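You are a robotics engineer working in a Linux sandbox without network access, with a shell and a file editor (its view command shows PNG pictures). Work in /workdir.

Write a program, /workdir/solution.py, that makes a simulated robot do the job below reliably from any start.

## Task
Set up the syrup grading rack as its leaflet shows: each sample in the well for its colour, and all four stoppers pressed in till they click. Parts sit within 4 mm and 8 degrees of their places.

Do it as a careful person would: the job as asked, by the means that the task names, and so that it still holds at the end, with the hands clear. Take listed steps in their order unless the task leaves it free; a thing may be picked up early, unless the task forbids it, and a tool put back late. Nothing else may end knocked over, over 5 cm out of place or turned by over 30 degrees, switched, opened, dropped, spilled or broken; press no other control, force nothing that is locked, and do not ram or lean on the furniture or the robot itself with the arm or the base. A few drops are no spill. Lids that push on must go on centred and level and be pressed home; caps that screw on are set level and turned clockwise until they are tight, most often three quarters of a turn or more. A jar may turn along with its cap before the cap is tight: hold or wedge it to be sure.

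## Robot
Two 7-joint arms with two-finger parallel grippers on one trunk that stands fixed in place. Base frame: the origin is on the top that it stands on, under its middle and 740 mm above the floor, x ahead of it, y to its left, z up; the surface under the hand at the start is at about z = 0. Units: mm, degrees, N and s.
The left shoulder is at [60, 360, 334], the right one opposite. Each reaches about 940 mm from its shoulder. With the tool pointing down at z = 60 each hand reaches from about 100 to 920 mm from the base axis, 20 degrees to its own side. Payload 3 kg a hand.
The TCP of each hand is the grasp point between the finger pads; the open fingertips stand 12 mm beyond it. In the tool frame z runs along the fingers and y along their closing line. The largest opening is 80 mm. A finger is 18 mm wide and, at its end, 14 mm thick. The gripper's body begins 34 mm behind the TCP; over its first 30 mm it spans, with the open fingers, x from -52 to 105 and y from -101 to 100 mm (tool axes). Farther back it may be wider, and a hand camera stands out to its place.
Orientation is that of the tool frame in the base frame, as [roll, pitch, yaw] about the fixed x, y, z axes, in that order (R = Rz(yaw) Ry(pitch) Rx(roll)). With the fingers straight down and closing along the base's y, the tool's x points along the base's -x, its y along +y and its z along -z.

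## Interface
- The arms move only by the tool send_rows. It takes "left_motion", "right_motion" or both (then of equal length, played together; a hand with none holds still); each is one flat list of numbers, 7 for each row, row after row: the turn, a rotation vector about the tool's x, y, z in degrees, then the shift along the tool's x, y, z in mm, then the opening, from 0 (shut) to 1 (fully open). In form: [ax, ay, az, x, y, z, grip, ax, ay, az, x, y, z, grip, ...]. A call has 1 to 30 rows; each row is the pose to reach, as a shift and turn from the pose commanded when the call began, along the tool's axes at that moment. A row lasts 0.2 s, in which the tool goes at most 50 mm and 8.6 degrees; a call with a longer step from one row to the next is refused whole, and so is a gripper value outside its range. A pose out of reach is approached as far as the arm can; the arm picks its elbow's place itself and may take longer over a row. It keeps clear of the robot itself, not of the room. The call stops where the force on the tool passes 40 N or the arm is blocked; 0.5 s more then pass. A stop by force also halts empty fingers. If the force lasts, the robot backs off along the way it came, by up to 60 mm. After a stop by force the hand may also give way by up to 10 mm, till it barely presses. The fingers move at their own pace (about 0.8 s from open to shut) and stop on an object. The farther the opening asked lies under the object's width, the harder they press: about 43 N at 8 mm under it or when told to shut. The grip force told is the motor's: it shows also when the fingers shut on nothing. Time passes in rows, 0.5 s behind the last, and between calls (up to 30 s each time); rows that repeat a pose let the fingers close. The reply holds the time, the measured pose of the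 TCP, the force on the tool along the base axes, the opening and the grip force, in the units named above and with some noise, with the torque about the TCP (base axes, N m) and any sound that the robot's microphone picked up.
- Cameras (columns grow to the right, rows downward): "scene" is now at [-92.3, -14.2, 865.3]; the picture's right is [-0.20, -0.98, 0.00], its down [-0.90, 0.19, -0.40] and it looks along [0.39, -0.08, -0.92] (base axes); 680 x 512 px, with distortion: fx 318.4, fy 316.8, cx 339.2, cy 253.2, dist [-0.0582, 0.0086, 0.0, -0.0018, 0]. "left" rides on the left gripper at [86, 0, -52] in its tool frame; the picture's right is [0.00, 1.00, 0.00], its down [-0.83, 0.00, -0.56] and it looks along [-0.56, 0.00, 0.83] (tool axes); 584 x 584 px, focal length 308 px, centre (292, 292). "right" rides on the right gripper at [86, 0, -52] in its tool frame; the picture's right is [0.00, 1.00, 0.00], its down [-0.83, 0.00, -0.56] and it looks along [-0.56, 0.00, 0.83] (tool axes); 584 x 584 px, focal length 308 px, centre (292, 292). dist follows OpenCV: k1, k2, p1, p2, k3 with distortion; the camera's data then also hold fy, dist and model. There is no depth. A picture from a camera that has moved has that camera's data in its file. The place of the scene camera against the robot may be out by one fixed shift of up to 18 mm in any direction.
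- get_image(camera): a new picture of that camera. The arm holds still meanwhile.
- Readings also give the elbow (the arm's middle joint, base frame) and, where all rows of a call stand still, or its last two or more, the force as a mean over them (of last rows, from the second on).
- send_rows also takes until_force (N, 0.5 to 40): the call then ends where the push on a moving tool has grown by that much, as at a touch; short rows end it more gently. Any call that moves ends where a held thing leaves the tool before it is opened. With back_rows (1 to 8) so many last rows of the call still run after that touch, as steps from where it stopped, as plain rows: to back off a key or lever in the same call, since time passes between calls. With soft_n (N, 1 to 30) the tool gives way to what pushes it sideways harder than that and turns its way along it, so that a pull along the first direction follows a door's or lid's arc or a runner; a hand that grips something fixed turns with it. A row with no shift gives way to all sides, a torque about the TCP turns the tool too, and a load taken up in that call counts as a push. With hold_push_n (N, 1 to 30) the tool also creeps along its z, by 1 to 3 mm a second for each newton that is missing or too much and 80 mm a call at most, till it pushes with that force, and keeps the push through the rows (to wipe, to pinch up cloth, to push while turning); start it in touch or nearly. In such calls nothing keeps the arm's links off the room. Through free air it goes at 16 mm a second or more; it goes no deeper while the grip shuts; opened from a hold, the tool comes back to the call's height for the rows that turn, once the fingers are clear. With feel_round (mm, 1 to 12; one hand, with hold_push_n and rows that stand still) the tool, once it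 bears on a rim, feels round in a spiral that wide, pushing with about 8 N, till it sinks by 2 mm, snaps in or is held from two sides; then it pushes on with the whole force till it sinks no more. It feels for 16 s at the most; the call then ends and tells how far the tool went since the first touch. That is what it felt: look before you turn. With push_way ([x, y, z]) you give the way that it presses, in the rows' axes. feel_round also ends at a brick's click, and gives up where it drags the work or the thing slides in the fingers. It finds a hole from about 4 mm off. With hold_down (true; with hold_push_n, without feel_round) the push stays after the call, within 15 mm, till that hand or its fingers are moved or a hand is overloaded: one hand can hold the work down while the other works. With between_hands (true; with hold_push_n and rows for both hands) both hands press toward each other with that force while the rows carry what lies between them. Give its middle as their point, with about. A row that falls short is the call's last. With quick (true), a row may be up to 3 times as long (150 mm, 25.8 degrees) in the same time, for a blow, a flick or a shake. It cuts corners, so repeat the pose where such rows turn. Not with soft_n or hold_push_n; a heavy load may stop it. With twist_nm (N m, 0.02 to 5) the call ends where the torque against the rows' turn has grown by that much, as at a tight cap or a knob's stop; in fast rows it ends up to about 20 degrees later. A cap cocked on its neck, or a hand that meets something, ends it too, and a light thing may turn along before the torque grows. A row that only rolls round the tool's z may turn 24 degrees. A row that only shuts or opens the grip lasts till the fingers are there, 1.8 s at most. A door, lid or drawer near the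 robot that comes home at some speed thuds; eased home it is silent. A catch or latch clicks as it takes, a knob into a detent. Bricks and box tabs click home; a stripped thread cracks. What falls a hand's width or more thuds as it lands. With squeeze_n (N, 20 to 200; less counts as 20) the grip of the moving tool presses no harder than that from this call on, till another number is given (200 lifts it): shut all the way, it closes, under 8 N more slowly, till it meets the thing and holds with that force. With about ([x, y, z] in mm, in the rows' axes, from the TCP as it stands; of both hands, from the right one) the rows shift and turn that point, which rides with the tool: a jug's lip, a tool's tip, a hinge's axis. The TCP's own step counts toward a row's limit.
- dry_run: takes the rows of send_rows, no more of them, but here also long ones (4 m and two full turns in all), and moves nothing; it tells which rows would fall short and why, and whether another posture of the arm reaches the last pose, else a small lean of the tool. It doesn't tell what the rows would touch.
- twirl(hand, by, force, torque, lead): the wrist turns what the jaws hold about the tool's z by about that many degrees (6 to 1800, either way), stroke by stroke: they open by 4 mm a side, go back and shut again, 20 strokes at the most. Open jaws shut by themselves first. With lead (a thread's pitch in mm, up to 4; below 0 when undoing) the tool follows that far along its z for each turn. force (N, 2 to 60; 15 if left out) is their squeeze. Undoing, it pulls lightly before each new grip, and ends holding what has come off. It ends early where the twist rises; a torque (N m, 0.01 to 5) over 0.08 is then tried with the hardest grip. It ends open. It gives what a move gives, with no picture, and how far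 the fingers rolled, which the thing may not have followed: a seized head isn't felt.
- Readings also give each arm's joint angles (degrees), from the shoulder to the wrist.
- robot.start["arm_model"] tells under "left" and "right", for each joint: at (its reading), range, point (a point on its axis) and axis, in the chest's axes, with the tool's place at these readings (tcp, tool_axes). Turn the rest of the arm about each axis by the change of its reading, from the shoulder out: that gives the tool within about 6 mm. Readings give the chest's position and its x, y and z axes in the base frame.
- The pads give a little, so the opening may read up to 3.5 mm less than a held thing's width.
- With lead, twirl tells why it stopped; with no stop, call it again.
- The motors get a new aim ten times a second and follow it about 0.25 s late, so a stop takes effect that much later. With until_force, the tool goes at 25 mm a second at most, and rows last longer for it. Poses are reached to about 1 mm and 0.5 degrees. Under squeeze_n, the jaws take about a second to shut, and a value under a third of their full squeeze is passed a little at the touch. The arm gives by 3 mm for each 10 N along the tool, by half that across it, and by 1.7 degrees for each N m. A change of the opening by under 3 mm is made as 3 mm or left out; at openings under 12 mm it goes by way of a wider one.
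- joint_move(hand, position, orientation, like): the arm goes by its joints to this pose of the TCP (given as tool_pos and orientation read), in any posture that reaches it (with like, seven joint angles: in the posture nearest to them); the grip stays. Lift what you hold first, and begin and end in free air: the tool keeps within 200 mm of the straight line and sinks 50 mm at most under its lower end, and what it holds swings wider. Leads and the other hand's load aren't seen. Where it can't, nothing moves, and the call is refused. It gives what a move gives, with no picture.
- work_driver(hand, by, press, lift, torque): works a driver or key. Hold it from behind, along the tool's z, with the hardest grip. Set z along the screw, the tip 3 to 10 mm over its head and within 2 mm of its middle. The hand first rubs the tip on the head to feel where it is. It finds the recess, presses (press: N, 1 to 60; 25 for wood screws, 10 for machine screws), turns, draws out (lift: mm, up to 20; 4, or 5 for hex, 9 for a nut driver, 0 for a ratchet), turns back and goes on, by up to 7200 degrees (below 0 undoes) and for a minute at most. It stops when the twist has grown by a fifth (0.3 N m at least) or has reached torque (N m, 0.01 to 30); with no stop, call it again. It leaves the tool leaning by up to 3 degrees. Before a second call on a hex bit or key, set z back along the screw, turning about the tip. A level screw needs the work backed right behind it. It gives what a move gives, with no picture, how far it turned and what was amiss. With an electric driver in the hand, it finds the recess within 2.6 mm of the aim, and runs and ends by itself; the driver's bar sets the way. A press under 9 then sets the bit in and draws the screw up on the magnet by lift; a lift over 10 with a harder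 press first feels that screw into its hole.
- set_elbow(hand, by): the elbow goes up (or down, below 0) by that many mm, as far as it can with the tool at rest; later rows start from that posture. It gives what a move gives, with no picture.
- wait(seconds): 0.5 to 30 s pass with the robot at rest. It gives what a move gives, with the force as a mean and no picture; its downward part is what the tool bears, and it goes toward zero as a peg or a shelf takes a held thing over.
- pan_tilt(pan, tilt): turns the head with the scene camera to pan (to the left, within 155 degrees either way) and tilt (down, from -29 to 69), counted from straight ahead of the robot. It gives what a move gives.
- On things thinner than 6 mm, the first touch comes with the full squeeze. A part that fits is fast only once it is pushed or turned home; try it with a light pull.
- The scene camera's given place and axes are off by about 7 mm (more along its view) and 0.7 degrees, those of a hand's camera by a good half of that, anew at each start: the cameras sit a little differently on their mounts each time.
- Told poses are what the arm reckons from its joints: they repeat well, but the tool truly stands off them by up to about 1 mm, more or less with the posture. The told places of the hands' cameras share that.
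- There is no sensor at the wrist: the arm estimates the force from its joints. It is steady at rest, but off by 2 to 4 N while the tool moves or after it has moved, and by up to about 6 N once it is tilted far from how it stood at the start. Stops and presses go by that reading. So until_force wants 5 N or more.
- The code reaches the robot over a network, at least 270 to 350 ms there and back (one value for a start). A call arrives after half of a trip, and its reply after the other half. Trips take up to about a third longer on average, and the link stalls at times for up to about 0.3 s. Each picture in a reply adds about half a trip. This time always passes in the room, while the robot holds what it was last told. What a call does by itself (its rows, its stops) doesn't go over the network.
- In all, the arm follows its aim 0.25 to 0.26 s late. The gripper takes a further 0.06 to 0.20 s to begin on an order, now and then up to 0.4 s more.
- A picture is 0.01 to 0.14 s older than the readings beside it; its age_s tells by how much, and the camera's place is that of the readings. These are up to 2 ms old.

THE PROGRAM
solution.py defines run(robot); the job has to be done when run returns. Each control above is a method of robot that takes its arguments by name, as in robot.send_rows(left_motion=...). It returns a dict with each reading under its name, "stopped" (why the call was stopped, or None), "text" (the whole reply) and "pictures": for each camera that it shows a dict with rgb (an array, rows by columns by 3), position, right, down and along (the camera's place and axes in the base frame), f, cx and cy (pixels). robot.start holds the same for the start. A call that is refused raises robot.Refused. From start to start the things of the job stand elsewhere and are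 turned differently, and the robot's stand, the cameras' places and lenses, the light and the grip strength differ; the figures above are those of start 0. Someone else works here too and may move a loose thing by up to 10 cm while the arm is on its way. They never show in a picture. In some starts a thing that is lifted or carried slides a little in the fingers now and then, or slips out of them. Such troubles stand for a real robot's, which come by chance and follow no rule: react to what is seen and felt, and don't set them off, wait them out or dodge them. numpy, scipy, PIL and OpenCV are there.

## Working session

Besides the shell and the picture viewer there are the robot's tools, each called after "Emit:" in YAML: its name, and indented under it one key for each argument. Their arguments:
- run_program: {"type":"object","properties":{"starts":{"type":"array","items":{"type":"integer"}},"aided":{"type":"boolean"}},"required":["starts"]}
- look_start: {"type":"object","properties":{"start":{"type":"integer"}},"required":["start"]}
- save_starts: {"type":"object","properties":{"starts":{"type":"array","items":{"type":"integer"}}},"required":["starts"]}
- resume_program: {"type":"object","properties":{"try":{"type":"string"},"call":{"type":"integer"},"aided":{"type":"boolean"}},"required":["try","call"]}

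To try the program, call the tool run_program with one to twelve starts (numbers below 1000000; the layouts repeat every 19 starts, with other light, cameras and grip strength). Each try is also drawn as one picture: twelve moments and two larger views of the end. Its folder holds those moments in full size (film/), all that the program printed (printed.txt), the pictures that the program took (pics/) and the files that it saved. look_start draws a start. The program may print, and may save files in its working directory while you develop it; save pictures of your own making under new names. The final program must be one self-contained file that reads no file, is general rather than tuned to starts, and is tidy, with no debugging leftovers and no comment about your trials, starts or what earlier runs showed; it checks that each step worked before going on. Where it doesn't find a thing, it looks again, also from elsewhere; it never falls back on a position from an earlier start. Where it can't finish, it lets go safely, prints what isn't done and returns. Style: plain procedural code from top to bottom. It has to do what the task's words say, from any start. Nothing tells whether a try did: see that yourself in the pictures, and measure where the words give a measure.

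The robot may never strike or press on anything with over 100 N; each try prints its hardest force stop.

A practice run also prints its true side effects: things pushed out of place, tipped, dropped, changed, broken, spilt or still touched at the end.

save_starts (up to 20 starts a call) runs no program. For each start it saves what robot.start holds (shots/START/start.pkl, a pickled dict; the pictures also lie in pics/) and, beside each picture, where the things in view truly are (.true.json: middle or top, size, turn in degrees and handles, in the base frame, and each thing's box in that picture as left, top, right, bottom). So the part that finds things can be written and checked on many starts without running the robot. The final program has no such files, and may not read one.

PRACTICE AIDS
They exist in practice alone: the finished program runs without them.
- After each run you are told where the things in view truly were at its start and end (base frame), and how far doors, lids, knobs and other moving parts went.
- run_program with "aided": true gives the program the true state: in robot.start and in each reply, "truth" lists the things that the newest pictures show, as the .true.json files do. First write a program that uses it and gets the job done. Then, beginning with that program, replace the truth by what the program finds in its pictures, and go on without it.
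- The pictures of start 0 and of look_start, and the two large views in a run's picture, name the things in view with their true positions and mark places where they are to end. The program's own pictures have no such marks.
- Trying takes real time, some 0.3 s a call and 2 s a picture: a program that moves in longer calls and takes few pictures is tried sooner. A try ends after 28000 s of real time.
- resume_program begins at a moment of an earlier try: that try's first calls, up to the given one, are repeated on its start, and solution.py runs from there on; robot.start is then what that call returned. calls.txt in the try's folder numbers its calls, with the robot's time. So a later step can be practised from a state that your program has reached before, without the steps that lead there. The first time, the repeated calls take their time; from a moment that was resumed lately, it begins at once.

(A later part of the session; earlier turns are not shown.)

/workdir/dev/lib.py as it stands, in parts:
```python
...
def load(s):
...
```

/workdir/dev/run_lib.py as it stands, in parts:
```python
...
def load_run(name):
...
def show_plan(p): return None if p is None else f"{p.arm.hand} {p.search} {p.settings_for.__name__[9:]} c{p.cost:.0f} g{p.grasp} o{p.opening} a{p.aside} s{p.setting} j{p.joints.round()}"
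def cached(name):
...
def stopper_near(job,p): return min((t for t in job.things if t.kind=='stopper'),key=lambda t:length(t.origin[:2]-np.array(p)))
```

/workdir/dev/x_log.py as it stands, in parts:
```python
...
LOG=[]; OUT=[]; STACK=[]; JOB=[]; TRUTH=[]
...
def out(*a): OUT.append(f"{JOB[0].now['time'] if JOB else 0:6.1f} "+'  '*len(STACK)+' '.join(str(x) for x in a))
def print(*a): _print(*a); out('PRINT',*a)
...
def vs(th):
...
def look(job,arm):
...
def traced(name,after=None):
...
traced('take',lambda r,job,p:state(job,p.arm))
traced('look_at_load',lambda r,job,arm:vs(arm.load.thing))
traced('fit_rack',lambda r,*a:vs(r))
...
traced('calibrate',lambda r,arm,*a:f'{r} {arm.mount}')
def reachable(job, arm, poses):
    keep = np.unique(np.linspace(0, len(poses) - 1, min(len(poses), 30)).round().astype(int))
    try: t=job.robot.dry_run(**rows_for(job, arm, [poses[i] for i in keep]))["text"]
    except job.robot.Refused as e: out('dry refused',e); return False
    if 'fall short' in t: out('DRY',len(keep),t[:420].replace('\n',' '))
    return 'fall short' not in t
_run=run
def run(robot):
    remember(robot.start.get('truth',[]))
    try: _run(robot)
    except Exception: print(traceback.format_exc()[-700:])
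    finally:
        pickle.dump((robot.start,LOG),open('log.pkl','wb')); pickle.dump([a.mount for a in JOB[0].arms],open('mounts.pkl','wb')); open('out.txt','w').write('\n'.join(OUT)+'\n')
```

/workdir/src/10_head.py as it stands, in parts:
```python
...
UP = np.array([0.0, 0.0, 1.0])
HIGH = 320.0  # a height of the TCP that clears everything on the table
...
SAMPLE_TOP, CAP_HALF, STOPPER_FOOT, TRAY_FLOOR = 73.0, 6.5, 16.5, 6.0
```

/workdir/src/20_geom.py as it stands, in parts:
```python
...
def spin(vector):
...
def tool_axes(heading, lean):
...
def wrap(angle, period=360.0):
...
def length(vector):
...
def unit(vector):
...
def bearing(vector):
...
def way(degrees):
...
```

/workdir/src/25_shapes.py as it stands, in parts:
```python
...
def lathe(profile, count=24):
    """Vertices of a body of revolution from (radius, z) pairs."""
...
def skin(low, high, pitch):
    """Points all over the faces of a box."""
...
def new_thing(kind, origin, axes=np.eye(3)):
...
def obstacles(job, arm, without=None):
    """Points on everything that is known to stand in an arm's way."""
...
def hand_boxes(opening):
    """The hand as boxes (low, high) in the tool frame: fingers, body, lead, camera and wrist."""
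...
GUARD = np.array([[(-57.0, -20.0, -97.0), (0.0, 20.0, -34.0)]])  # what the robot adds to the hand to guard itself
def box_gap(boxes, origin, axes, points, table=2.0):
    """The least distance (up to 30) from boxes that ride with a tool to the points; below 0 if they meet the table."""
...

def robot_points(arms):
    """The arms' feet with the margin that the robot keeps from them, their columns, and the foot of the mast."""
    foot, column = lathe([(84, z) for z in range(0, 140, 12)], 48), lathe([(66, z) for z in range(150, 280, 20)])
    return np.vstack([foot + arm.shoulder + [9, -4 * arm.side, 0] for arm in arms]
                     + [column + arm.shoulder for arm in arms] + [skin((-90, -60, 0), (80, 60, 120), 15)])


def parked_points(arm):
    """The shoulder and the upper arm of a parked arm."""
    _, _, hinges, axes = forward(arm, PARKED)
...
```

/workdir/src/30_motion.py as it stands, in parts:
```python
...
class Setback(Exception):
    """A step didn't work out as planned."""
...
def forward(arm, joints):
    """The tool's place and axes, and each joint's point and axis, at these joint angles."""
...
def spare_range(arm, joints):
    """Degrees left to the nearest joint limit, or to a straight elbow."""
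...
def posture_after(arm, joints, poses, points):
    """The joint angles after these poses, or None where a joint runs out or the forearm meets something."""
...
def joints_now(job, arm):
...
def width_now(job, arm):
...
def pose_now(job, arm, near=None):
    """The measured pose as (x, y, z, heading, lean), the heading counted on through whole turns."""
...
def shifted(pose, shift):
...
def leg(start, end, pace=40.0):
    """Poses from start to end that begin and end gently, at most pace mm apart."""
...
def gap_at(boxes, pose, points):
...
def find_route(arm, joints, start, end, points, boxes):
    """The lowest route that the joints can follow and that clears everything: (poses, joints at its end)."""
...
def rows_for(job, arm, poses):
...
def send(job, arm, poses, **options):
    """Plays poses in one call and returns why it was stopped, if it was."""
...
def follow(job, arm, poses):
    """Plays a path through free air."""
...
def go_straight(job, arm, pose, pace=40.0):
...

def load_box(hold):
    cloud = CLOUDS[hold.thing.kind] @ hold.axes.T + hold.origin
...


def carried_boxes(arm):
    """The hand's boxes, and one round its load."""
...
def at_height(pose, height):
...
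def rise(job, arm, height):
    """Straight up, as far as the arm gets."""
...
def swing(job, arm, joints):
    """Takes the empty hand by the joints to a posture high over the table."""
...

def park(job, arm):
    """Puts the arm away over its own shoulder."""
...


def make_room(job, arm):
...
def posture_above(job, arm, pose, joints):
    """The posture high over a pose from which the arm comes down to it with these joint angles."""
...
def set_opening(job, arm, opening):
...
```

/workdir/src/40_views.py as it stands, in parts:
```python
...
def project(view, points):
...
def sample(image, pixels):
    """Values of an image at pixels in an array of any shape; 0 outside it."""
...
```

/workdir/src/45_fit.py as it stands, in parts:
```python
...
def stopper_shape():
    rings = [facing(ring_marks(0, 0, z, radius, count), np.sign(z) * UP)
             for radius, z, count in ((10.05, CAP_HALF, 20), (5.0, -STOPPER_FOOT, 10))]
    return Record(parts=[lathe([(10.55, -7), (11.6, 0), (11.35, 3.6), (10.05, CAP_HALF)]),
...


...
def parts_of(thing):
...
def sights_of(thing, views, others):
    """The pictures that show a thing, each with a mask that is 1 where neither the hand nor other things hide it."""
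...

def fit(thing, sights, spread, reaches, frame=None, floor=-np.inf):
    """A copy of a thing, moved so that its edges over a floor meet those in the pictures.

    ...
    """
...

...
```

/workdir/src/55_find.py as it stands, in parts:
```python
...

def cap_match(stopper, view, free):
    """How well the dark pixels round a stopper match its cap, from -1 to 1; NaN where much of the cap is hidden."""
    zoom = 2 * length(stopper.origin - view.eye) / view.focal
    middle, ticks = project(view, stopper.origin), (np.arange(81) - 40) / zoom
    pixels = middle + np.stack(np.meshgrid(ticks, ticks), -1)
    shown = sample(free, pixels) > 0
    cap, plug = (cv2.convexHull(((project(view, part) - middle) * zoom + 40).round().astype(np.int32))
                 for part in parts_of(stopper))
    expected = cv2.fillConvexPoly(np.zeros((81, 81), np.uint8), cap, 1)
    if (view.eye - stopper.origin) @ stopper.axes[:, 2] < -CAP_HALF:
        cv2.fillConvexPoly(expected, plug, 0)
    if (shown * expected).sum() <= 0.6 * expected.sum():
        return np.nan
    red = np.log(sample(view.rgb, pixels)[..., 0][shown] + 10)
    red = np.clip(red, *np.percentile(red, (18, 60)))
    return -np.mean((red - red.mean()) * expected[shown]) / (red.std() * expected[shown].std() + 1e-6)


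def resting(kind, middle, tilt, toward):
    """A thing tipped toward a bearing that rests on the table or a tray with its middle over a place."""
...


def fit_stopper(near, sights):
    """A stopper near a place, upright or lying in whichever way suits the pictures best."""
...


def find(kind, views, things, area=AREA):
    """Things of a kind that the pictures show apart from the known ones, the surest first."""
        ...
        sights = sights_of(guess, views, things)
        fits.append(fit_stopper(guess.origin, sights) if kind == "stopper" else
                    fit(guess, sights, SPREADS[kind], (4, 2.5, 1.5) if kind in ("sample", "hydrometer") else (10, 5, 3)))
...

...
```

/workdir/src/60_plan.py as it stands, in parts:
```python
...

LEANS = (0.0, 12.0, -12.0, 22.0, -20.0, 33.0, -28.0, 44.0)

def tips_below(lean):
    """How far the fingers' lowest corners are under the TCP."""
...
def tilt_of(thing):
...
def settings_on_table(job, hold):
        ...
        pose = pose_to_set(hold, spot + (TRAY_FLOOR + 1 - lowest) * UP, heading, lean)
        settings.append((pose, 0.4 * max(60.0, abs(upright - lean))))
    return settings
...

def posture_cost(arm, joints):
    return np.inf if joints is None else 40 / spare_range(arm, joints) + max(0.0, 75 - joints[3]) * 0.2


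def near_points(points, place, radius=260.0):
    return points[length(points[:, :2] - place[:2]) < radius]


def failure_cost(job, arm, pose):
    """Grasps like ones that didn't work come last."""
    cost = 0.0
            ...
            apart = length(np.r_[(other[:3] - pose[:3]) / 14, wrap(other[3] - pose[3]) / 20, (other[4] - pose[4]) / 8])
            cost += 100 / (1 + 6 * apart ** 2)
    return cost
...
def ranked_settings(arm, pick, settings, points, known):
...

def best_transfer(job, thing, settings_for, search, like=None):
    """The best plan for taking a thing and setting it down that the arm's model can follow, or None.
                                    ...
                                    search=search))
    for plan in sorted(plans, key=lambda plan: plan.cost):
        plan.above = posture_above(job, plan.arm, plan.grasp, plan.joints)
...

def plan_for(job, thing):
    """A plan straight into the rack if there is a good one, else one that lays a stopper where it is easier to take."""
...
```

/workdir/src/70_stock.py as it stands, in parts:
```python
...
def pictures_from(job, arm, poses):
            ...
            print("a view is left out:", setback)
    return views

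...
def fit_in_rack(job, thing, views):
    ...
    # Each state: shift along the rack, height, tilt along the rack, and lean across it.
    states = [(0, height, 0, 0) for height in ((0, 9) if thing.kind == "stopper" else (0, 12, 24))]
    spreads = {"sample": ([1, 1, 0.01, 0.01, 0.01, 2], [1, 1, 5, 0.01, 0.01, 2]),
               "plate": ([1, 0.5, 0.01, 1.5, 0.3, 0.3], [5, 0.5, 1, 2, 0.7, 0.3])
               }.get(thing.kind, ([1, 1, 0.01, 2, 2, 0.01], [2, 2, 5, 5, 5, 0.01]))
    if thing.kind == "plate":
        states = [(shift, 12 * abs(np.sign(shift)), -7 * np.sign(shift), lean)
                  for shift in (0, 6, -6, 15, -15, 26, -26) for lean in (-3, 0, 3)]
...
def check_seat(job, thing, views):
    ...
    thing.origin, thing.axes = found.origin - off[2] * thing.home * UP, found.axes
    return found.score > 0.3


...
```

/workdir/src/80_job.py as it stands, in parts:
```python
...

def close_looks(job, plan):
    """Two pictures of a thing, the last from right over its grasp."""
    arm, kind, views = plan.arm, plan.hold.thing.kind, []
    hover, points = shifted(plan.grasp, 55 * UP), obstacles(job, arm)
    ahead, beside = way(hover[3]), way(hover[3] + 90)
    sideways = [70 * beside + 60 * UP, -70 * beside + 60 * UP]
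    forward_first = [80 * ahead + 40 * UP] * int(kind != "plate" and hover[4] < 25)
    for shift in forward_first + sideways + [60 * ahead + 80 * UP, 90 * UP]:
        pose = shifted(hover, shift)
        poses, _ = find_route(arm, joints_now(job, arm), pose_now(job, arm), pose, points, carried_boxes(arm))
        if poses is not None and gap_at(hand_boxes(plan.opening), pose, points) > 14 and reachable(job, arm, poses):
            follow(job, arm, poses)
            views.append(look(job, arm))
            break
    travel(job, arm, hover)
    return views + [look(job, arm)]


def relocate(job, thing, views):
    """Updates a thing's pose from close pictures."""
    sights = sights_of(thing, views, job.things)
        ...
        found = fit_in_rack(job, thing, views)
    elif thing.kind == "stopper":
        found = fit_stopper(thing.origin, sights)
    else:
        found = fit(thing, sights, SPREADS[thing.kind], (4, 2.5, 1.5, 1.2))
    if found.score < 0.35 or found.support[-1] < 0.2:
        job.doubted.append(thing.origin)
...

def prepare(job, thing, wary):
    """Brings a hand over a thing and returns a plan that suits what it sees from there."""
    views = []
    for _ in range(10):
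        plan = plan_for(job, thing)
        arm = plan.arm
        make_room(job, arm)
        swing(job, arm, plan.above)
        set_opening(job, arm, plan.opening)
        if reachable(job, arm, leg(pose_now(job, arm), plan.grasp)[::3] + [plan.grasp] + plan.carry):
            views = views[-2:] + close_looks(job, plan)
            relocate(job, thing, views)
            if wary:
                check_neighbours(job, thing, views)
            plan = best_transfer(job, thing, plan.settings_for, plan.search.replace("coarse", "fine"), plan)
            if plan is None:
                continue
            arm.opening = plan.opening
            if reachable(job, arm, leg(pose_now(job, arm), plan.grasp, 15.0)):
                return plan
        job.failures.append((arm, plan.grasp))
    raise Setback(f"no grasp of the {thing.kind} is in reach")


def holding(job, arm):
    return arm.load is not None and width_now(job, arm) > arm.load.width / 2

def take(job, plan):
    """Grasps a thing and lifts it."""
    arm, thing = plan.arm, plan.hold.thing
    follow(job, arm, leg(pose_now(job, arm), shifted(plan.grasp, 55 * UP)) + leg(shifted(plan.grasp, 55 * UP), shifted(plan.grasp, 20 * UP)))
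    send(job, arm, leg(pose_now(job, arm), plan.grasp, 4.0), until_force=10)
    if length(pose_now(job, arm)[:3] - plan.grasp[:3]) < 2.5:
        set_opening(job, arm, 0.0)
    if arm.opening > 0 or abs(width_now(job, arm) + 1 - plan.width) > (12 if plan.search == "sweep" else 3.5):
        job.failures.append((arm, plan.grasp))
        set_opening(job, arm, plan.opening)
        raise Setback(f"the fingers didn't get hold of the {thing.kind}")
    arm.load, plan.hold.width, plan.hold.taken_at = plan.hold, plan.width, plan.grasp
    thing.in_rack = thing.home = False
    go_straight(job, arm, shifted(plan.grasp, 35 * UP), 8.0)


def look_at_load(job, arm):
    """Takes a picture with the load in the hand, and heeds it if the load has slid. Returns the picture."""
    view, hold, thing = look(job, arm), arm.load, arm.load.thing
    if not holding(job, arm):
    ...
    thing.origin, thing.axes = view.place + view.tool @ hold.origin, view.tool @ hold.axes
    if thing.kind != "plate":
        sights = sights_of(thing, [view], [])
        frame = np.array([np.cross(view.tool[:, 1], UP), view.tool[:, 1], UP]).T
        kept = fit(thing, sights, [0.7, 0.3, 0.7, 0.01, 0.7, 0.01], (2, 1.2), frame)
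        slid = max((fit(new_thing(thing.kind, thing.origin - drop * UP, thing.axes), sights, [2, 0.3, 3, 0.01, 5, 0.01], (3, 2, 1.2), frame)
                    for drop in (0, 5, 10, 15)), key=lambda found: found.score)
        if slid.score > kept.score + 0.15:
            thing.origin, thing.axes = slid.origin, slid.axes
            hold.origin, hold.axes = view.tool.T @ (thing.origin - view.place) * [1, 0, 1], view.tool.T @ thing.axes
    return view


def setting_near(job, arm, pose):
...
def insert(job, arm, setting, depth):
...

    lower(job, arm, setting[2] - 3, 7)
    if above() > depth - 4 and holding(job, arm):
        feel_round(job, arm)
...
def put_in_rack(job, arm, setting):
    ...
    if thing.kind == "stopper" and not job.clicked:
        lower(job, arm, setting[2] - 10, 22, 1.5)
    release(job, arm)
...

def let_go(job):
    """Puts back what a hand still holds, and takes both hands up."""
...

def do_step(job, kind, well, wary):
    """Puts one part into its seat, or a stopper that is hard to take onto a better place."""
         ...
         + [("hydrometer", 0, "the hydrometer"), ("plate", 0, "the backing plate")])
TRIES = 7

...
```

```bash
cd /workdir && cat > /tmp/a.py <<'EOF'
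import sys; sys.path.insert(0,'/workdir/dev')
from run_lib import *
from collections import Counter
arms,D=pickle.load(open('/workdir/runs/021_start38/probe.pkl','rb')); arm=arms[1]; body=robot_points(arms)
print(Counter(d[3] for d in D))
rows=[]
for p,ph,short,why,o,row in D:
    if 'body' not in why or row<5: continue
    q=shifted(p,short*way(ph)); ax=tool_axes(*q[3:]); B=hand_boxes(o)
    g=[box_gap(B[i],q[:3],ax,body,-1e9) for i in (slice(0,6),slice(6,8),slice(8,9),slice(9,11),slice(11,12))]+[box_gap(GUARD,q[:3],ax,body,-1e9)]
    rows.append((round(q[2]),round(ph),round(length(q[:2]-arm.shoulder[:2])),round(wrap(q[3]-ph)),round(q[4]),int(o),*np.round(g).astype(int).tolist()))
print('z phi r relh lean open | fingers body lead cam wrist guard')
rows.sort(key=lambda r:(r[0],abs(r[3])))
for i in range(0,len(rows),3): print('  |  '.join(' '.join(f'{x:4d}' for x in r) for r in rows[i:i+2]))
EOF
python3 /tmp/a.py
```

```text
Counter({"the arm would meet the robot's body": 103, 'joint 4 at its end (1 is at the shoulder)': 62, 'joint 4, 7 at its end (1 is at the shoulder)': 22, 'joint 2, 4 at its end (1 is at the shoulder)': 5})
z phi r relh lean open | fingers body lead cam wrist guard
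  22   45  149    3   39   41   30   30   30    3   30   30  |    22   49  135  -11   48   41   24   30   30    3   30   30
  22  -19  119   16   54   41    7   30   30    4   30   30  |    22  -27  114  -17   56   32    6   30   30    5   30   30
  22   13  120   31   57   41    1   25   30    5   30   30  |    22  -34  121  -40   52   41    3   23   30    2   30   30
  22   58  170   65   40   41   30    7   30   30   22   30  |    22   28  186   70   30   41   30    4   30   30   30   30
  22  -58  185   78   35   41   30    3   30   30   30   30  |    22    2  181  -80   51   41   30   -1   30   30   30   30
  22  -18  196   82   27   41   30    4   30   30   30   30  |    22   13  201   86   34   41   30    6   30   30   30   30
  22  -37  191  -92   57   41   30    3   30   30   30   30  |    22   40  207   95   32   41   30   11   30   30   30   30
  22   33  226  115   39   32   30   11   30   30   30   30  |    22  -64  185 -142  -23   41   30   30   30   30   30   30
  22    7  166 -157  -29   80   30   30   30   30   30   30  |    22   51  170 -160  -28   80   30   30   30   30   30   30
  22   58  188 -173  -23   32   30   30   30   30   30   30  |    30  -13  125    1   50   32   19   30   30    8   30   30
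  30   34  144    1   42   80   30   30   30    5   30   30  |    30  -28  121   -7   51   41   18   30   30    7   30   30
  30  -60  107  -12   57   41    9   30   30   11   30   30  |    30  -18  126  -18   49   80   18   30   30    6   30   30
  30  -18  135   30   44   32   17   30   30    5   30   30  |    30   50  129  -31   52   41    9   29   30   10   30   30
  30   -9  139  -41   40   41   15   22   30    2   30   30  |    30   -4  150  -41   32   32   28   24   30    1   30   30
  30  -54  126   46   49   41    7    6   30   11   30   30  |    30  -35  124  -48   51   80   -2   14   30    7   30   30
  30   18  135  -53   57   41    8   10   30   21   30   30  |    30  -10  157   59   46   32   30    2   30   30   30   30
  30  -60  168   70   50   41   30    3   30   30   30   30  |    30   61  181   71   37   41   30    4   30   30   19   30
  30   -1  191   77   35   32   30    3   30   30   30   30  |    30  -57  189   83   37   32   30    3   30   30   30   30
  30   49  210  100   55   80   30   13   30   30    0   30  |    30    6  206 -101   28   41   30    8   30   30   30   30
  30   41  222  111   34   80   30   14   30   30   30   30  |    30   60  154  128  -30   32   29    1   30   30   30   28
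  45   -2  137   -4   44   80   30   30   30   16   30   30  |    45   45  142   17   44   80   29   30   30   17   30   30
  45    2  164   25   27   41   30   30   30    4   30   30  |    45    3  162   37   28   41   30   30   30   10   30   30
  45   -4  194  -86   42   41   30    3   30   30   30   30  |    45   39  209   99   41   80   30   12   30   30   30   30
  60    5  165   -7   28   41   30   30   30   18   30   30  |    60  -35  120   17   42   41    9   29   30    4   30   30
  60   19  136   44   56   80    0   21   30   30   30   30  |    60   56  168  -62   34   32   30    2   30   30   30   30
  60   58  226   72   57   41   30    6   30   30  -18   30  |    60  -50  191   87   53   41   30    4   30   30   30   30
  60  -64  218  126   39   41   30   -2   30   30   30   30  |    80   47  124   16   36   41   13   29   30    0   30   30
  80  -46  126   30   53   80    6   30   30   29   30   30  |    80   -9  129  -30   57   41   11   30   30   30   30   30
  80  -29  170  -71   40   32   30    0   30   30   30   30  |    80   60  195  -82   46   41   30    6   30   30   30   30
  80  -56  190 -179  -25   32   30   30   30   30   30   30  |   110  -63  112  -19   42   41    9   30   30    4   30   30
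 110   -5  149   25   36   32   30   30   30   22   30   30  |   110   17  134   36   51   41   10   30   30   30   30   30
 110   31  136  -51   52   80   -3   16   30   30   30   30  |   110   -3  170   54   37   41   30   24   30   30   30   30
 110  -45  150  -67   55   41   25   11   30   30   30   30  |   110  -30  174   73   55   80   25    6   30   30   30   30
 110   33  193  -84   53   41   30    8   30   30   30   30  |   110   10  181  137  -27   41   30   30   30   30   30   30
 110   38  180  174  -27   80   30   30   30   30   30   30
```

```bash
cd /workdir && cat > /tmp/a.py <<'EOF'
import sys; sys.path.insert(0,'/workdir/dev')
from run_lib import *
# which cue tells the cap best?  true upright poses in close looks / in hand / in rack
def match(stopper, view, free, cue):
    zoom = 2 * length(stopper.origin - view.eye) / view.focal
    middle, ticks = project(view, stopper.origin), (np.arange(81) - 40) / zoom
    pixels = middle + np.stack(np.meshgrid(ticks, ticks), -1)
    shown = sample(free, pixels) > 0
    cap, plug = (cv2.convexHull(((project(view, part) - middle) * zoom + 40).round().astype(np.int32)) for part in parts_of(stopper))
    expected = cv2.fillConvexPoly(np.zeros((81, 81), np.uint8), cap, 1)
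    if (view.eye - stopper.origin) @ stopper.axes[:, 2] < -CAP_HALF: cv2.fillConvexPoly(expected, plug, 0)
    if (shown * expected).sum() <= 0.4 * expected.sum(): return np.nan
    red = cue(np.log(sample(view.rgb, pixels)[shown] + 10))
    red = np.clip(red, *np.percentile(red, (18, 60)))
    return -np.mean((red - red.mean()) * expected[shown]) / (red.std() * expected[shown].std() + 1e-6)
cues={'R':lambda l:l[:,0],'G':lambda l:l[:,1],'2G-R':lambda l:2*l[:,1]-l[:,0],'G-B':lambda l:l[:,1]-l[:,2],'2G-B':lambda l:2*l[:,1]-l[:,2],'3G-R-B':lambda l:3*l[:,1]-l[:,0]-l[:,2],'2G-R-B':lambda l:2*l[:,1]-l[:,0]-l[:,2],'2.5G-R-B':lambda l:2.5*l[:,1]-l[:,0]-l[:,2]}
R={}
for name in ['016_start21','016_start22','017_start38','017_start43','017_start51','017_start52','017_start54','017_start45']:
    job,L=load_run(name)
    for i,e in enumerate(L[:70]):
        v=e['view']
        for t in e['truth']:
            if t['name']!='stopper' or t['tilt']>3: continue
            c=np.array(t['centre']); d=length(c-v.eye)
            where='hand' if length(c-v.place)<20 else 'rack' if c[2]>80 else 'table'
            if where=='rack' and (d>200 and i%4): continue
            th=new_thing('stopper',c+5*UP); s=sights_of(th,[v],[])
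            if not s: continue
            th=fit(th,s,[1,1,1,.01,.01,.01],(2,1.2))
            R.setdefault((where,'near' if d<220 else 'far'),[]).append([match(th,*s[0],f) for f in cues.values()]+[th.score])
print(list(cues),'edge')
for k,r in R.items(): print(k,len(r),(100*np.nanmedian(r,0)).round(),(100*np.nanpercentile(r,10,0)).round())
EOF
OMP_NUM_THREADS=1 python3 /tmp/a.py 2>/dev/null
```

```text
['R', 'G', '2G-R', 'G-B', '2G-B', '3G-R-B', '2G-R-B', '2.5G-R-B'] edge
('table', 'far') 300 [73. 77. 80. 48. 83. 86. 78. 87. 64.] [35. 38. 40.  5. 50. 50. 51. 53. 51.]
('table', 'near') 87 [84. 86. 88. 52. 90. 92. 85. 93. 72.] [46. 47. 48. 15. 62. 61. 60. 69. 56.]
('hand', 'near') 24 [80. 85. 83. 23. 83. 88. 62. 89. 75.] [ 70.  76.  70. -48.  74.  84.  36.  84.  65.]
('rack', 'near') 120 [68. 70. 70. 22. 73. 77. 51. 77. 70.] [ 14.  24.  25. -39.  34.  39.  25.  47.  57.]
('rack', 'far') 55 [54. 63. 64. 32. 68. 73. 52. 76. 61.] [  6.   9.   9. -42.  22.  28.  31.  49.  36.]
```

```bash
cd /workdir && python3 - <<'EOF'
def sub(p,a,b,new):
    s=open(p).read(); i=s.index(a); j=s.index(b,i) if b else len(s)
    open(p,'w').write(s[:i]+new+s[j:])
def rep(p,a,b):
    s=open(p).read(); assert a in s,(p,a); open(p,'w').write(s.replace(a,b))
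# ---- fit: cap match inside fit
p='src/55_find.py'
sub(p,'def cap_match','def resting','')
sub(p,'def fit_stopper','def find(','''def fit_stopper(near, sights, nudged=0):
    """A stopper near another, upright or lying in whichever way suits the pictures best.

    So many of the best fits are nudged and fitted again.
    """
    def tried(axes, origin, turns):
        found = fit(new_thing("stopper", origin, axes), sights, [4, 4, 4, turns, turns, 0.01], (3, 2, 1.2))
        return found.score - 0.03 * (turns > 1), found

    fits = [tried(near.axes, near.origin, 12)]
    for tilt, toward in [(0, 0), (180, 0), *product((60, 90, 135), range(0, 360, 24 if nudged else 40))]:
        guess = resting("stopper", near.origin, tilt, toward)
        fits.append(tried(guess.axes, np.r_[near.origin[:2], guess.origin[2]], 12 if tilt % 180 else 0.01))
    for _, found in sorted(fits, key=lambda entry: -entry[0])[:nudged]:
        fits += [tried(found.axes @ spin(13 * way(angle)), found.origin, 12) for angle in range(0, 360, 60)]
    return max(fits, key=lambda entry: entry[0])[1]


''')
rep(p,"fit_stopper(guess.origin, sights)","fit_stopper(guess, sights)")
p='src/45_fit.py'
rep(p,'def fit(thing','''def cap_match(stopper, view, free):
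    """How well the dark red pixels round a stopper match its cap, from -1 to 1; NaN where much of the cap is hidden."""
    zoom = 2 * length(stopper.origin - view.eye) / view.focal
    middle, ticks = project(view, stopper.origin), (np.arange(81) - 40) / zoom
    pixels = middle + np.stack(np.meshgrid(ticks, ticks), -1)
    shown = sample(free, pixels) > 0
    cap, plug = (cv2.convexHull(((project(view, part) - middle) * zoom + 40).round().astype(np.int32))
                 for part in parts_of(stopper))
    expected = cv2.fillConvexPoly(np.zeros((81, 81), np.uint8), cap, 1)
    if (view.eye - stopper.origin) @ stopper.axes[:, 2] < -CAP_HALF:
        cv2.fillConvexPoly(expected, plug, 0)
    if (shown * expected).sum() <= 0.5 * expected.sum():
        return np.nan
    cue = np.log(sample(view.rgb, pixels)[shown] + 10) @ [1.0, -2.5, 1.0]
    cue = np.clip(cue, *np.percentile(cue, (40, 82)))
    return np.mean((cue - cue.mean()) * expected[shown]) / (cue.std() * expected[shown].std() + 1e-6)


def fit(thing''')
rep(p,'''    return found
''','''    if thing.kind == "stopper":
        matches = np.array([cap_match(found, *sight) for sight in sights])
        found.score = (found.score + np.nansum(matches) / (np.isfinite(matches).sum() + 0.1)) / 2
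    return found
''')
rep(p,"((10.05, CAP_HALF, 20), (5.0, -STOPPER_FOOT, 10))","((10.05, CAP_HALF, 20), (10.55, -7.0, 14), (5.0, -STOPPER_FOOT, 10))")
# ---- robot body
p='src/25_shapes.py'
sub(p,'def robot_points','def parked_points','''def robot_points(arms):
    """The arms' feet and columns with the margin that the robot keeps from them, and the foot of the mast."""
    foot = lathe([(90 if 55 < z < 125 else 86, z) for z in range(0, 140, 12)], 48)
    column = lathe([(84, z) for z in range(150, 280, 16)], 32)
    return np.vstack([foot + arm.shoulder + [9, -4 * arm.side, 0] for arm in arms]
                     + [column + arm.shoulder for arm in arms] + [skin((-90, -60, 0), (80, 60, 120), 15)])


''')
# ---- motion
p='src/30_motion.py'
sub(p,'def reachable','def load_box','''def reachable(job, arm, poses):
    """Asks the robot whether the arm gets through these poses from where it is."""
    steps = unit(np.diff([pose_now(job, arm), *poses], axis=0))
    bends = np.r_[length(np.diff(steps, axis=0)), 9.0] + 0.1 * (np.arange(len(poses)) % 6 == 5)
    keep = np.sort(np.argsort(-bends)[:30])
    try:
        return "fall short" not in job.robot.dry_run(**rows_for(job, arm, [poses[i] for i in keep]))["text"]
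    except job.robot.Refused:
        return False


''')
# ---- plan
p='src/60_plan.py'
rep(p,"33.0, -28.0, 44.0)","33.0, -28.0, 44.0, 51.0)")
rep(p,"0.4 * max(60.0, abs(upright - lean))","0.9 * max(60.0, abs(upright - lean)) - 30")
sub(p,'def posture_cost','def near_points','''def posture_cost(arm, joints):
    """What speaks against a posture: joints near their ends, a stretched arm, and an elbow near the mast."""
    if joints is None:
        return np.inf
    hinges = forward(arm, joints)[2]
    off_mast = length(np.linspace(hinges[3], hinges[4], 9)[:, :2]).min()
    return 40 / spare_range(arm, joints) + max(0.0, 75 - joints[3]) * 0.2 + max(0.0, 148 - off_mast) * 1.5


''')
rep(p,"cost += 100 / (1 + 6 * apart ** 2)","cost += 100 / (1 + 6 * apart ** 2) + 6 * (length(other[:3] - pose[:3]) < 40)")
rep(p,'def best_transfer','''def way_out(job, plan, points):
    """Poses from a grasp to where the hand is free to rise: straight up, or on a slant out of a tight corner.

    Returns them with the postures at their end and high over it, or None.
    """
    arm, grasp, thing = plan.arm, plan.grasp, plan.hold.thing
    points, boxes = near_points(points, grasp, 360.0), np.concatenate([hand_boxes(plan.opening), load_box(plan.hold)])
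    room = min(gap_at(boxes[:-1], grasp, points), 9.0) - 1.0
    lifted = shifted(grasp, (18 if thing.kind == "stopper" else 45) * UP)
    slants = [reach * way(grasp[3] + angle) for reach in (45, 95) for angle in (0, 180, 45, -45, 135, -135, 90, -90)]
    for hover in [shifted(grasp, 55 * UP)] + [shifted(lifted, slant + 28 * UP) for slant in slants]:
        slanted = leg(lifted, hover, 14.0)
        poses = leg(grasp, lifted, 8.0) + slanted
        if all(gap_at(boxes[:-1], pose, points) > room for pose in poses + leg(hover, at_height(hover, HIGH))) \\
                and all(gap_at(boxes, pose, points) > 2 for pose in slanted):
            joints = posture_after(arm, plan.joints, poses, points)
            above = None if joints is None else posture_above(job, arm, hover, joints)
            if above is not None:
                return [grasp] + poses, joints, above
    return None


def best_transfer''')
sub(p,'    for plan in sorted(plans','def plan_for','''    ways = {}
    for plan in sorted(plans, key=lambda plan: plan.cost):
        if id(plan.hold) not in ways:
            ways[id(plan.hold)] = way_out(job, plan, points[plan.arm.hand])
        if ways[id(plan.hold)] is not None:
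            plan.out, joints, plan.above = ways[id(plan.hold)]
            boxes = np.concatenate([hand_boxes(30.0), load_box(plan.hold)])
            plan.carry, _ = find_route(plan.arm, joints, plan.out[-1], plan.setting, points[plan.arm.hand], boxes)
            if plan.carry is not None:
                return plan
    return None


''')
# ---- stock
p='src/70_stock.py'
rep(p,'''    states = [(0, height, 0, 0) for height in ((0, 9) if thing.kind == "stopper" else (0, 12, 24))]
''','''    states = [(0, 0, 0, 0), (0, 12, 0, 0), (0, 24, 0, 0)]
''')
rep(p,'''    if thing.kind == "plate":
        states''','''    if thing.kind == "stopper":
        states = [(0, 0, 0, 0), (0, 9, 0, 0), (0, 0.5, 180, 0)] + [(0, 5, *(30 * way(angle)[:2])) for angle in (0, 90, 180, 270)]
    if thing.kind == "plate":
        states''')
# ---- job
p='src/80_job.py'
sub(p,'def close_looks','def relocate','''def close_looks(job, plan):
    """Comes down to a thing and takes pictures of it from a few sides, the last from right over its grasp."""
    arm, hover, views = plan.arm, plan.out[-1], []
    points, boxes = obstacles(job, arm), hand_boxes(plan.opening)
    go_straight(job, arm, hover)
    round_it = [np.r_[0, 0, height, angle, 0] for height in (45, 110) for angle in (40, -40, 22, -22)]
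    over_it = [np.r_[reach * way(hover[3]) + height * UP, 0, 0] for reach, height in ((80, 40), (60, 90), (0, 70))]
    for changes in [round_it] + [over_it] * (plan.hold.thing.kind != "plate"):
        for change in changes:
            poses = leg(hover, hover + change)
            if all(gap_at(boxes, pose, points) > 6 for pose in poses) \\
                    and posture_after(arm, joints_now(job, arm), poses, points) is not None and reachable(job, arm, poses):
                follow(job, arm, poses)
                views.append(look(job, arm))
                go_straight(job, arm, hover)
                break
    return views + [look(job, arm)]


''')
rep(p,"fit_stopper(thing.origin, sights)","fit_stopper(thing, sights, 4)")
sub(p,'def prepare','def holding','''def prepare(job, thing, wary):
    """Brings a hand over a thing and returns a plan that suits what it sees from there."""
    views = []
    for _ in range(10):
        plan = plan_for(job, thing)
        arm = plan.arm
        make_room(job, arm)
        if swung(job, arm, plan.above) and reachable(job, arm, plan.out[::-1] + plan.out[1:] + plan.carry):
            set_opening(job, arm, plan.opening)
            views = views[-3:] + close_looks(job, plan)
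            relocate(job, thing, views)
            if wary:
                check_neighbours(job, thing, views)
            plan = best_transfer(job, thing, plan.settings_for, plan.search.replace("coarse", "fine"), plan)
            if plan is None:
                continue
            arm.opening = plan.opening
            if reachable(job, arm, plan.out[::-1]):
                return plan
        job.failures.append((arm, plan.grasp))
    raise Setback(f"no grasp of the {thing.kind} is in reach")


''')
sub(p,'def take(','def look_at_load','''def take(job, plan):
    """Grasps a thing and lifts it."""
    arm, thing = plan.arm, plan.hold.thing
    start = shifted(plan.grasp, 18 * UP)
    follow(job, arm, leg(pose_now(job, arm), plan.out[-1]) + [pose for pose in plan.out[::-1] if pose[2] > start[2]] + [start])
    send(job, arm, leg(start, plan.grasp, 4.0), until_force=10)
    if length(pose_now(job, arm)[:3] - plan.grasp[:3]) < 2.5:
        set_opening(job, arm, 0.0)
    if arm.opening > 0 or abs(width_now(job, arm) + 1 - plan.width) > (12 if plan.search == "sweep" else 3.5):
        job.failures.append((arm, plan.grasp))
        set_opening(job, arm, plan.opening)
        follow(job, arm, [pose for pose in plan.out if pose[2] > pose_now(job, arm)[2]])
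        raise Setback(f"the fingers didn't get hold of the {thing.kind}")
    arm.load, plan.hold.width, plan.hold.taken_at = plan.hold, plan.width, plan.grasp
    thing.in_rack = thing.home = False
    follow(job, arm, plan.out[1:])


''')
sub(p,'    if thing.kind != "plate":\n        sights','    return view','''    if thing.kind != "plate":
        sights = sights_of(thing, [view], [])
        frame = np.array([np.cross(view.tool[:, 1], UP), view.tool[:, 1], UP]).T
        kept = fit(thing, sights, [0.7, 0.3, 0.7, 0.01, 0.7, 0.01], (2, 1.2), frame)
        slides = product((0, 4), (0, 20, -20, 45, -45, 90, -90, 180)) if thing.kind == "stopper" else product((0, 5, 10, 15), [0])
        guesses = [new_thing(thing.kind, thing.origin - drop * UP, spin(angle * frame[:, 1]) @ thing.axes) for drop, angle in slides]
        slid = max((fit(guess, sights, [1.5, 0.3, 1.5, 0.01, 5, 0.01], (3, 2, 1.2), frame) for guess in guesses),
                   key=lambda found: found.score)
        if slid.score > kept.score + (0.08 if thing.kind == "stopper" else 0.15):
            thing.origin, thing.axes = slid.origin, slid.axes
            hold.origin, hold.axes = view.tool.T @ (thing.origin - view.place) * [1, 0, 1], view.tool.T @ thing.axes
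''')
rep(p,"    lower(job, arm, setting[2] - 3, 7)\n    if above()","    lower(job, arm, setting[2] - 8, 7)\n    if above()")
rep(p,"            lower(job, arm, setting[2] - 3, 7)","            lower(job, arm, setting[2] - 8, 7)")
rep(p,"lower(job, arm, setting[2] - 10, 22, 1.5)","lower(job, arm, pose_now(job, arm)[2] - 12, 22, 1.5)")
sub(p,'def let_go','def do_step','''def place_for_load(job, arm):
    """Where to put the load away: a stopper on a bare place, anything else where it was taken."""
    if arm.load.thing.kind == "stopper":
        points, here = obstacles(job, arm), pose_now(job, arm)
        pick = Record(width=arm.load.width, grasp=here)
        for _, pose in ranked_settings(arm, pick, settings_on_table(job, arm.load), points, {}):
            if find_route(arm, joints_now(job, arm), here, pose, points, carried_boxes(arm))[0] is not None:
                return pose
    return arm.load.taken_at


def let_go(job):
    """Puts away what a hand still holds, and takes both hands up."""
    for arm in job.arms:
        try:
            if holding(job, arm):
                rise(job, arm, pose_now(job, arm)[2] + 40)
                put_down(job, arm, place_for_load(job, arm))
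        except Setback as setback:
            print("setting the load down right here:", setback)
            lower(job, arm, tips_below(pose_now(job, arm)[4]) + 2, 5)
            release(job, arm)
        arm.load = None
        if not arm.parked:
            rise(job, arm, HIGH)


''')
rep(p,"TRIES = 7","TRIES = 10")
p='src/30_motion.py'
rep(p,'def park(','''def swung(job, arm, joints):
    """Swings the arm to a posture and tells if the robot had a way there."""
    try:
        swing(job, arm, joints)
    except Setback:
        if job.now["stopped"]:
            raise
        return False
    return True


def park(''')
# ---- dev log
p='dev/x_log.py'
sub(p,'def reachable','_run=run','''class Wrap:
    def __init__(s,r): s.r=r; s.start=r.start; s.Refused=r.Refused; s.n=0
    def __getattr__(s,k):
        f=getattr(s.r,k)
        def g(**a):
            s.n+=1
            try: r=f(**a)
            except s.Refused as e: out('REFUSED',k,str(e)[:150]); raise
            t=r['text']
            if k=='dry_run' and 'fall short' in t: out('DRY',t[:420].replace('\\n',' ').replace('hand would fall short','').split('degrees')[0])
            if k=='send_rows' and 'until_force' not in a and 'hold_push_n' not in a and (r['stopped'] or 'heard' in t or 'short' in t): out('SEND',' '.join(l for l in t.split('\\n') if not l.startswith(('left_','right_','time','chest','head')) and 'allow a turn' not in l)[:200])
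            if k=='send_rows' and STACK[-1:]==['take'] and 'until_force' in a and (r['stopped'] or 'short' in t): out('TAKESTOP',r['stopped'],t[-200:])
            return r
        return g
SNAP={}
_do_step=do_step
def do_step(job,*a,**k):
    r=job.robot; job.robot=None; now=job.now; job.now={k:v for k,v in now.items() if k not in('pictures','truth')}
    SNAP[r.n]=pickle.dumps(job); job.robot=r; job.now=now; out('STEP',a[:2],'call',r.n)
    return _do_step(job,*a,**k)
''')
rep(p,"try: _run(robot)","try: _run(Wrap(robot))")
rep(p,"pickle.dump((robot.start,LOG)","pickle.dump(SNAP,open('snap.pkl','wb')); pickle.dump((robot.start,LOG)")
rep(p,"traced('look_at_load',lambda r,job,arm:vs(arm.load.thing))","traced('look_at_load',lambda r,job,arm:vs(arm.load.thing))")
EOF
cat > /tmp/a.py <<'EOF'
import sys; sys.path.insert(0,'/workdir/dev')
from run_lib import *
job=cached('017_start45'); job.body=robot_points(job.arms)
job.things=[t for t in job.things if t is not stopper_near(job,(333,-412))]
for p in ((299,-467),(245,-514),(163,-480)):
  th=stopper_near(job,p); th.well=1; t=time.time()
  pl=plan_for(job,th); print(show_plan(pl),pl.out[-1],round(time.time()-t))
for name,p in (('017_start38',(174,-360)),('017_start54',(155,-410)),('017_start43',(172,-286))):
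  job=cached(name); job.body=robot_points(job.arms); th=stopper_near(job,p); th.well=3; t=time.time()
  job.things=[x for x in job.things if x.kind!='stopper' or x is th]
  try: pl=plan_for(job,th); print(name,show_plan(pl),pl.out[-1],round(time.time()-t))
  except Setback as e: print(e)
EOF
OMP_NUM_THREADS=1 python3 /tmp/a.py &
cat > /tmp/b.py <<'EOF'
import sys; sys.path.insert(0,'/workdir/dev')
from run_lib import *
for name,idx,near in (('017_start51',(42,43),[204.9,-186.6,11.6]),('017_start51',(44,45),[204.9,-186.6,11.6]),('017_start51',(46,47),[204.9,-186.6,11.6]),('017_start52',None,[195,138.4,11.9])):
    job,L=load_run(name)
    if idx is None: idx=[i for i,e in enumerate(L) if e['tag']==('close_looks',) and 450<e['now']['time']<466]
    th=new_thing('stopper',near); t=time.time()
    f=fit_stopper(th,sights_of(th,[L[i]['view'] for i in idx],[]),4); print(name,f.origin,round(tilt_of(f)),round(bearing(f.axes[:,2])),round(f.score,2),round(time.time()-t,1))
EOF
OMP_NUM_THREADS=1 python3 /tmp/b.py; wait
```

```text
017_start51 [ 202.5 -186.7   11.5] 90 -178 0.76 0.5
017_start51 [ 202.6 -186.6   11.3] 91 -176 0.75 0.5
017_start51 [ 202.6 -186.8   11.9] 90 -177 0.67 0.6
017_start52 [195.7 137.7  11.7] 127 180 0.75 0.5
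right coarse in_rack c56 g[ 296.3 -468.1   34.2   30.   -28. ] o41.0 a0 s[ 260.7 -121.5  108.1  195.1  -28. ] j[ -54.   10.   25.  167.  117.   22. -175.] [ 343.8 -550.4   80.2   30.   -28. ] 3
right coarse in_rack c38 g[ 244.9 -512.1   29.3   75.    12. ] o41.0 a0 s[ 257.9 -121.   103.7   75.1   12. ] j[ -15.   14.  -32.  164. -120.    3.   -1.] [ 292.4 -594.4   75.3   75.    12. ] 3
right coarse in_rack c57 g[ 165.7 -483.5   25.5  -60.    44. ] o41.0 a0 s[ 262.2 -123.6  105.2  -14.9   44. ] j[-53.  14.   0. 165.   7.  44.   0.] [ 165.7 -483.5   80.5  -60.    44. ] 2
neither hand gets at the stopper at [ 174. -361.   17.]
017_start54 right fine in_rack c81 g[ 159.7 -416.4   25.3  -45.    57. ] o41.0 a0 s[ 270.7 -168.9  104.5  -22.8   57. ] j[-36.  20.  -1. 164.   9.  52.  -1.] [ 191.5 -448.2   71.3  -45.    57. ] 8
017_start43 left coarse in_rack c38 g[ 176.  -285.8   25.6 -180.   -28. ] o41.0 a0 s[ 256.7    8.2  105.1 -180.7  -28. ] j[  64.   50.   12.   92.   23.   50. -124.] [ 176.  -285.8   80.6 -180.   -28. ] 1
```

```bash
cd /workdir; ls; wc -l src/*.py dev/*; cat dev/build.sh
```

```text
__pycache__
dev
pics
runs
shots
solution.py
src
start0
     26 src/10_head.py
     74 src/20_geom.py
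     98 src/25_shapes.py
    334 src/30_motion.py
     91 src/40_views.py
    152 src/45_fit.py
     78 src/50_rack.py
    175 src/55_find.py
    213 src/60_plan.py
    165 src/70_stock.py
    301 src/80_job.py
     29 dev/base0.py
      3 dev/build.sh
     52 dev/lib.py
     21 dev/m1.py
     47 dev/m2.py
     31 dev/m3.py
      0 dev/mounts
     29 dev/run_lib.py
     12 dev/sheet.py
     11 dev/t.py
     14 dev/t_cal.py
     19 dev/t_find.py
     21 dev/t_over.py
     10 dev/t_plan.py
     40 dev/t_plate.py
     15 dev/t_spot.py
     10 dev/t_stop.py
      3 dev/tr.sh
     20 dev/truthlib.py
     57 dev/x_collect.py
     81 dev/x_log.py
     53 dev/x_manip1.py
    116 dev/x_manip2.py
     27 dev/x_probe.py
     27 dev/x_survey.py
     24 dev/x_test1.py
     35 dev/x_test2.py
     39 dev/x_test3.py
     26 dev/x_test4.py
   2579 total
#!/bin/bash
# usage: build.sh [extra files]  -> solution.py
cd /workdir; cat src/*.py "$@" > solution.py; python3 -m py_compile solution.pywc: dev/mounts: Is a directory
```

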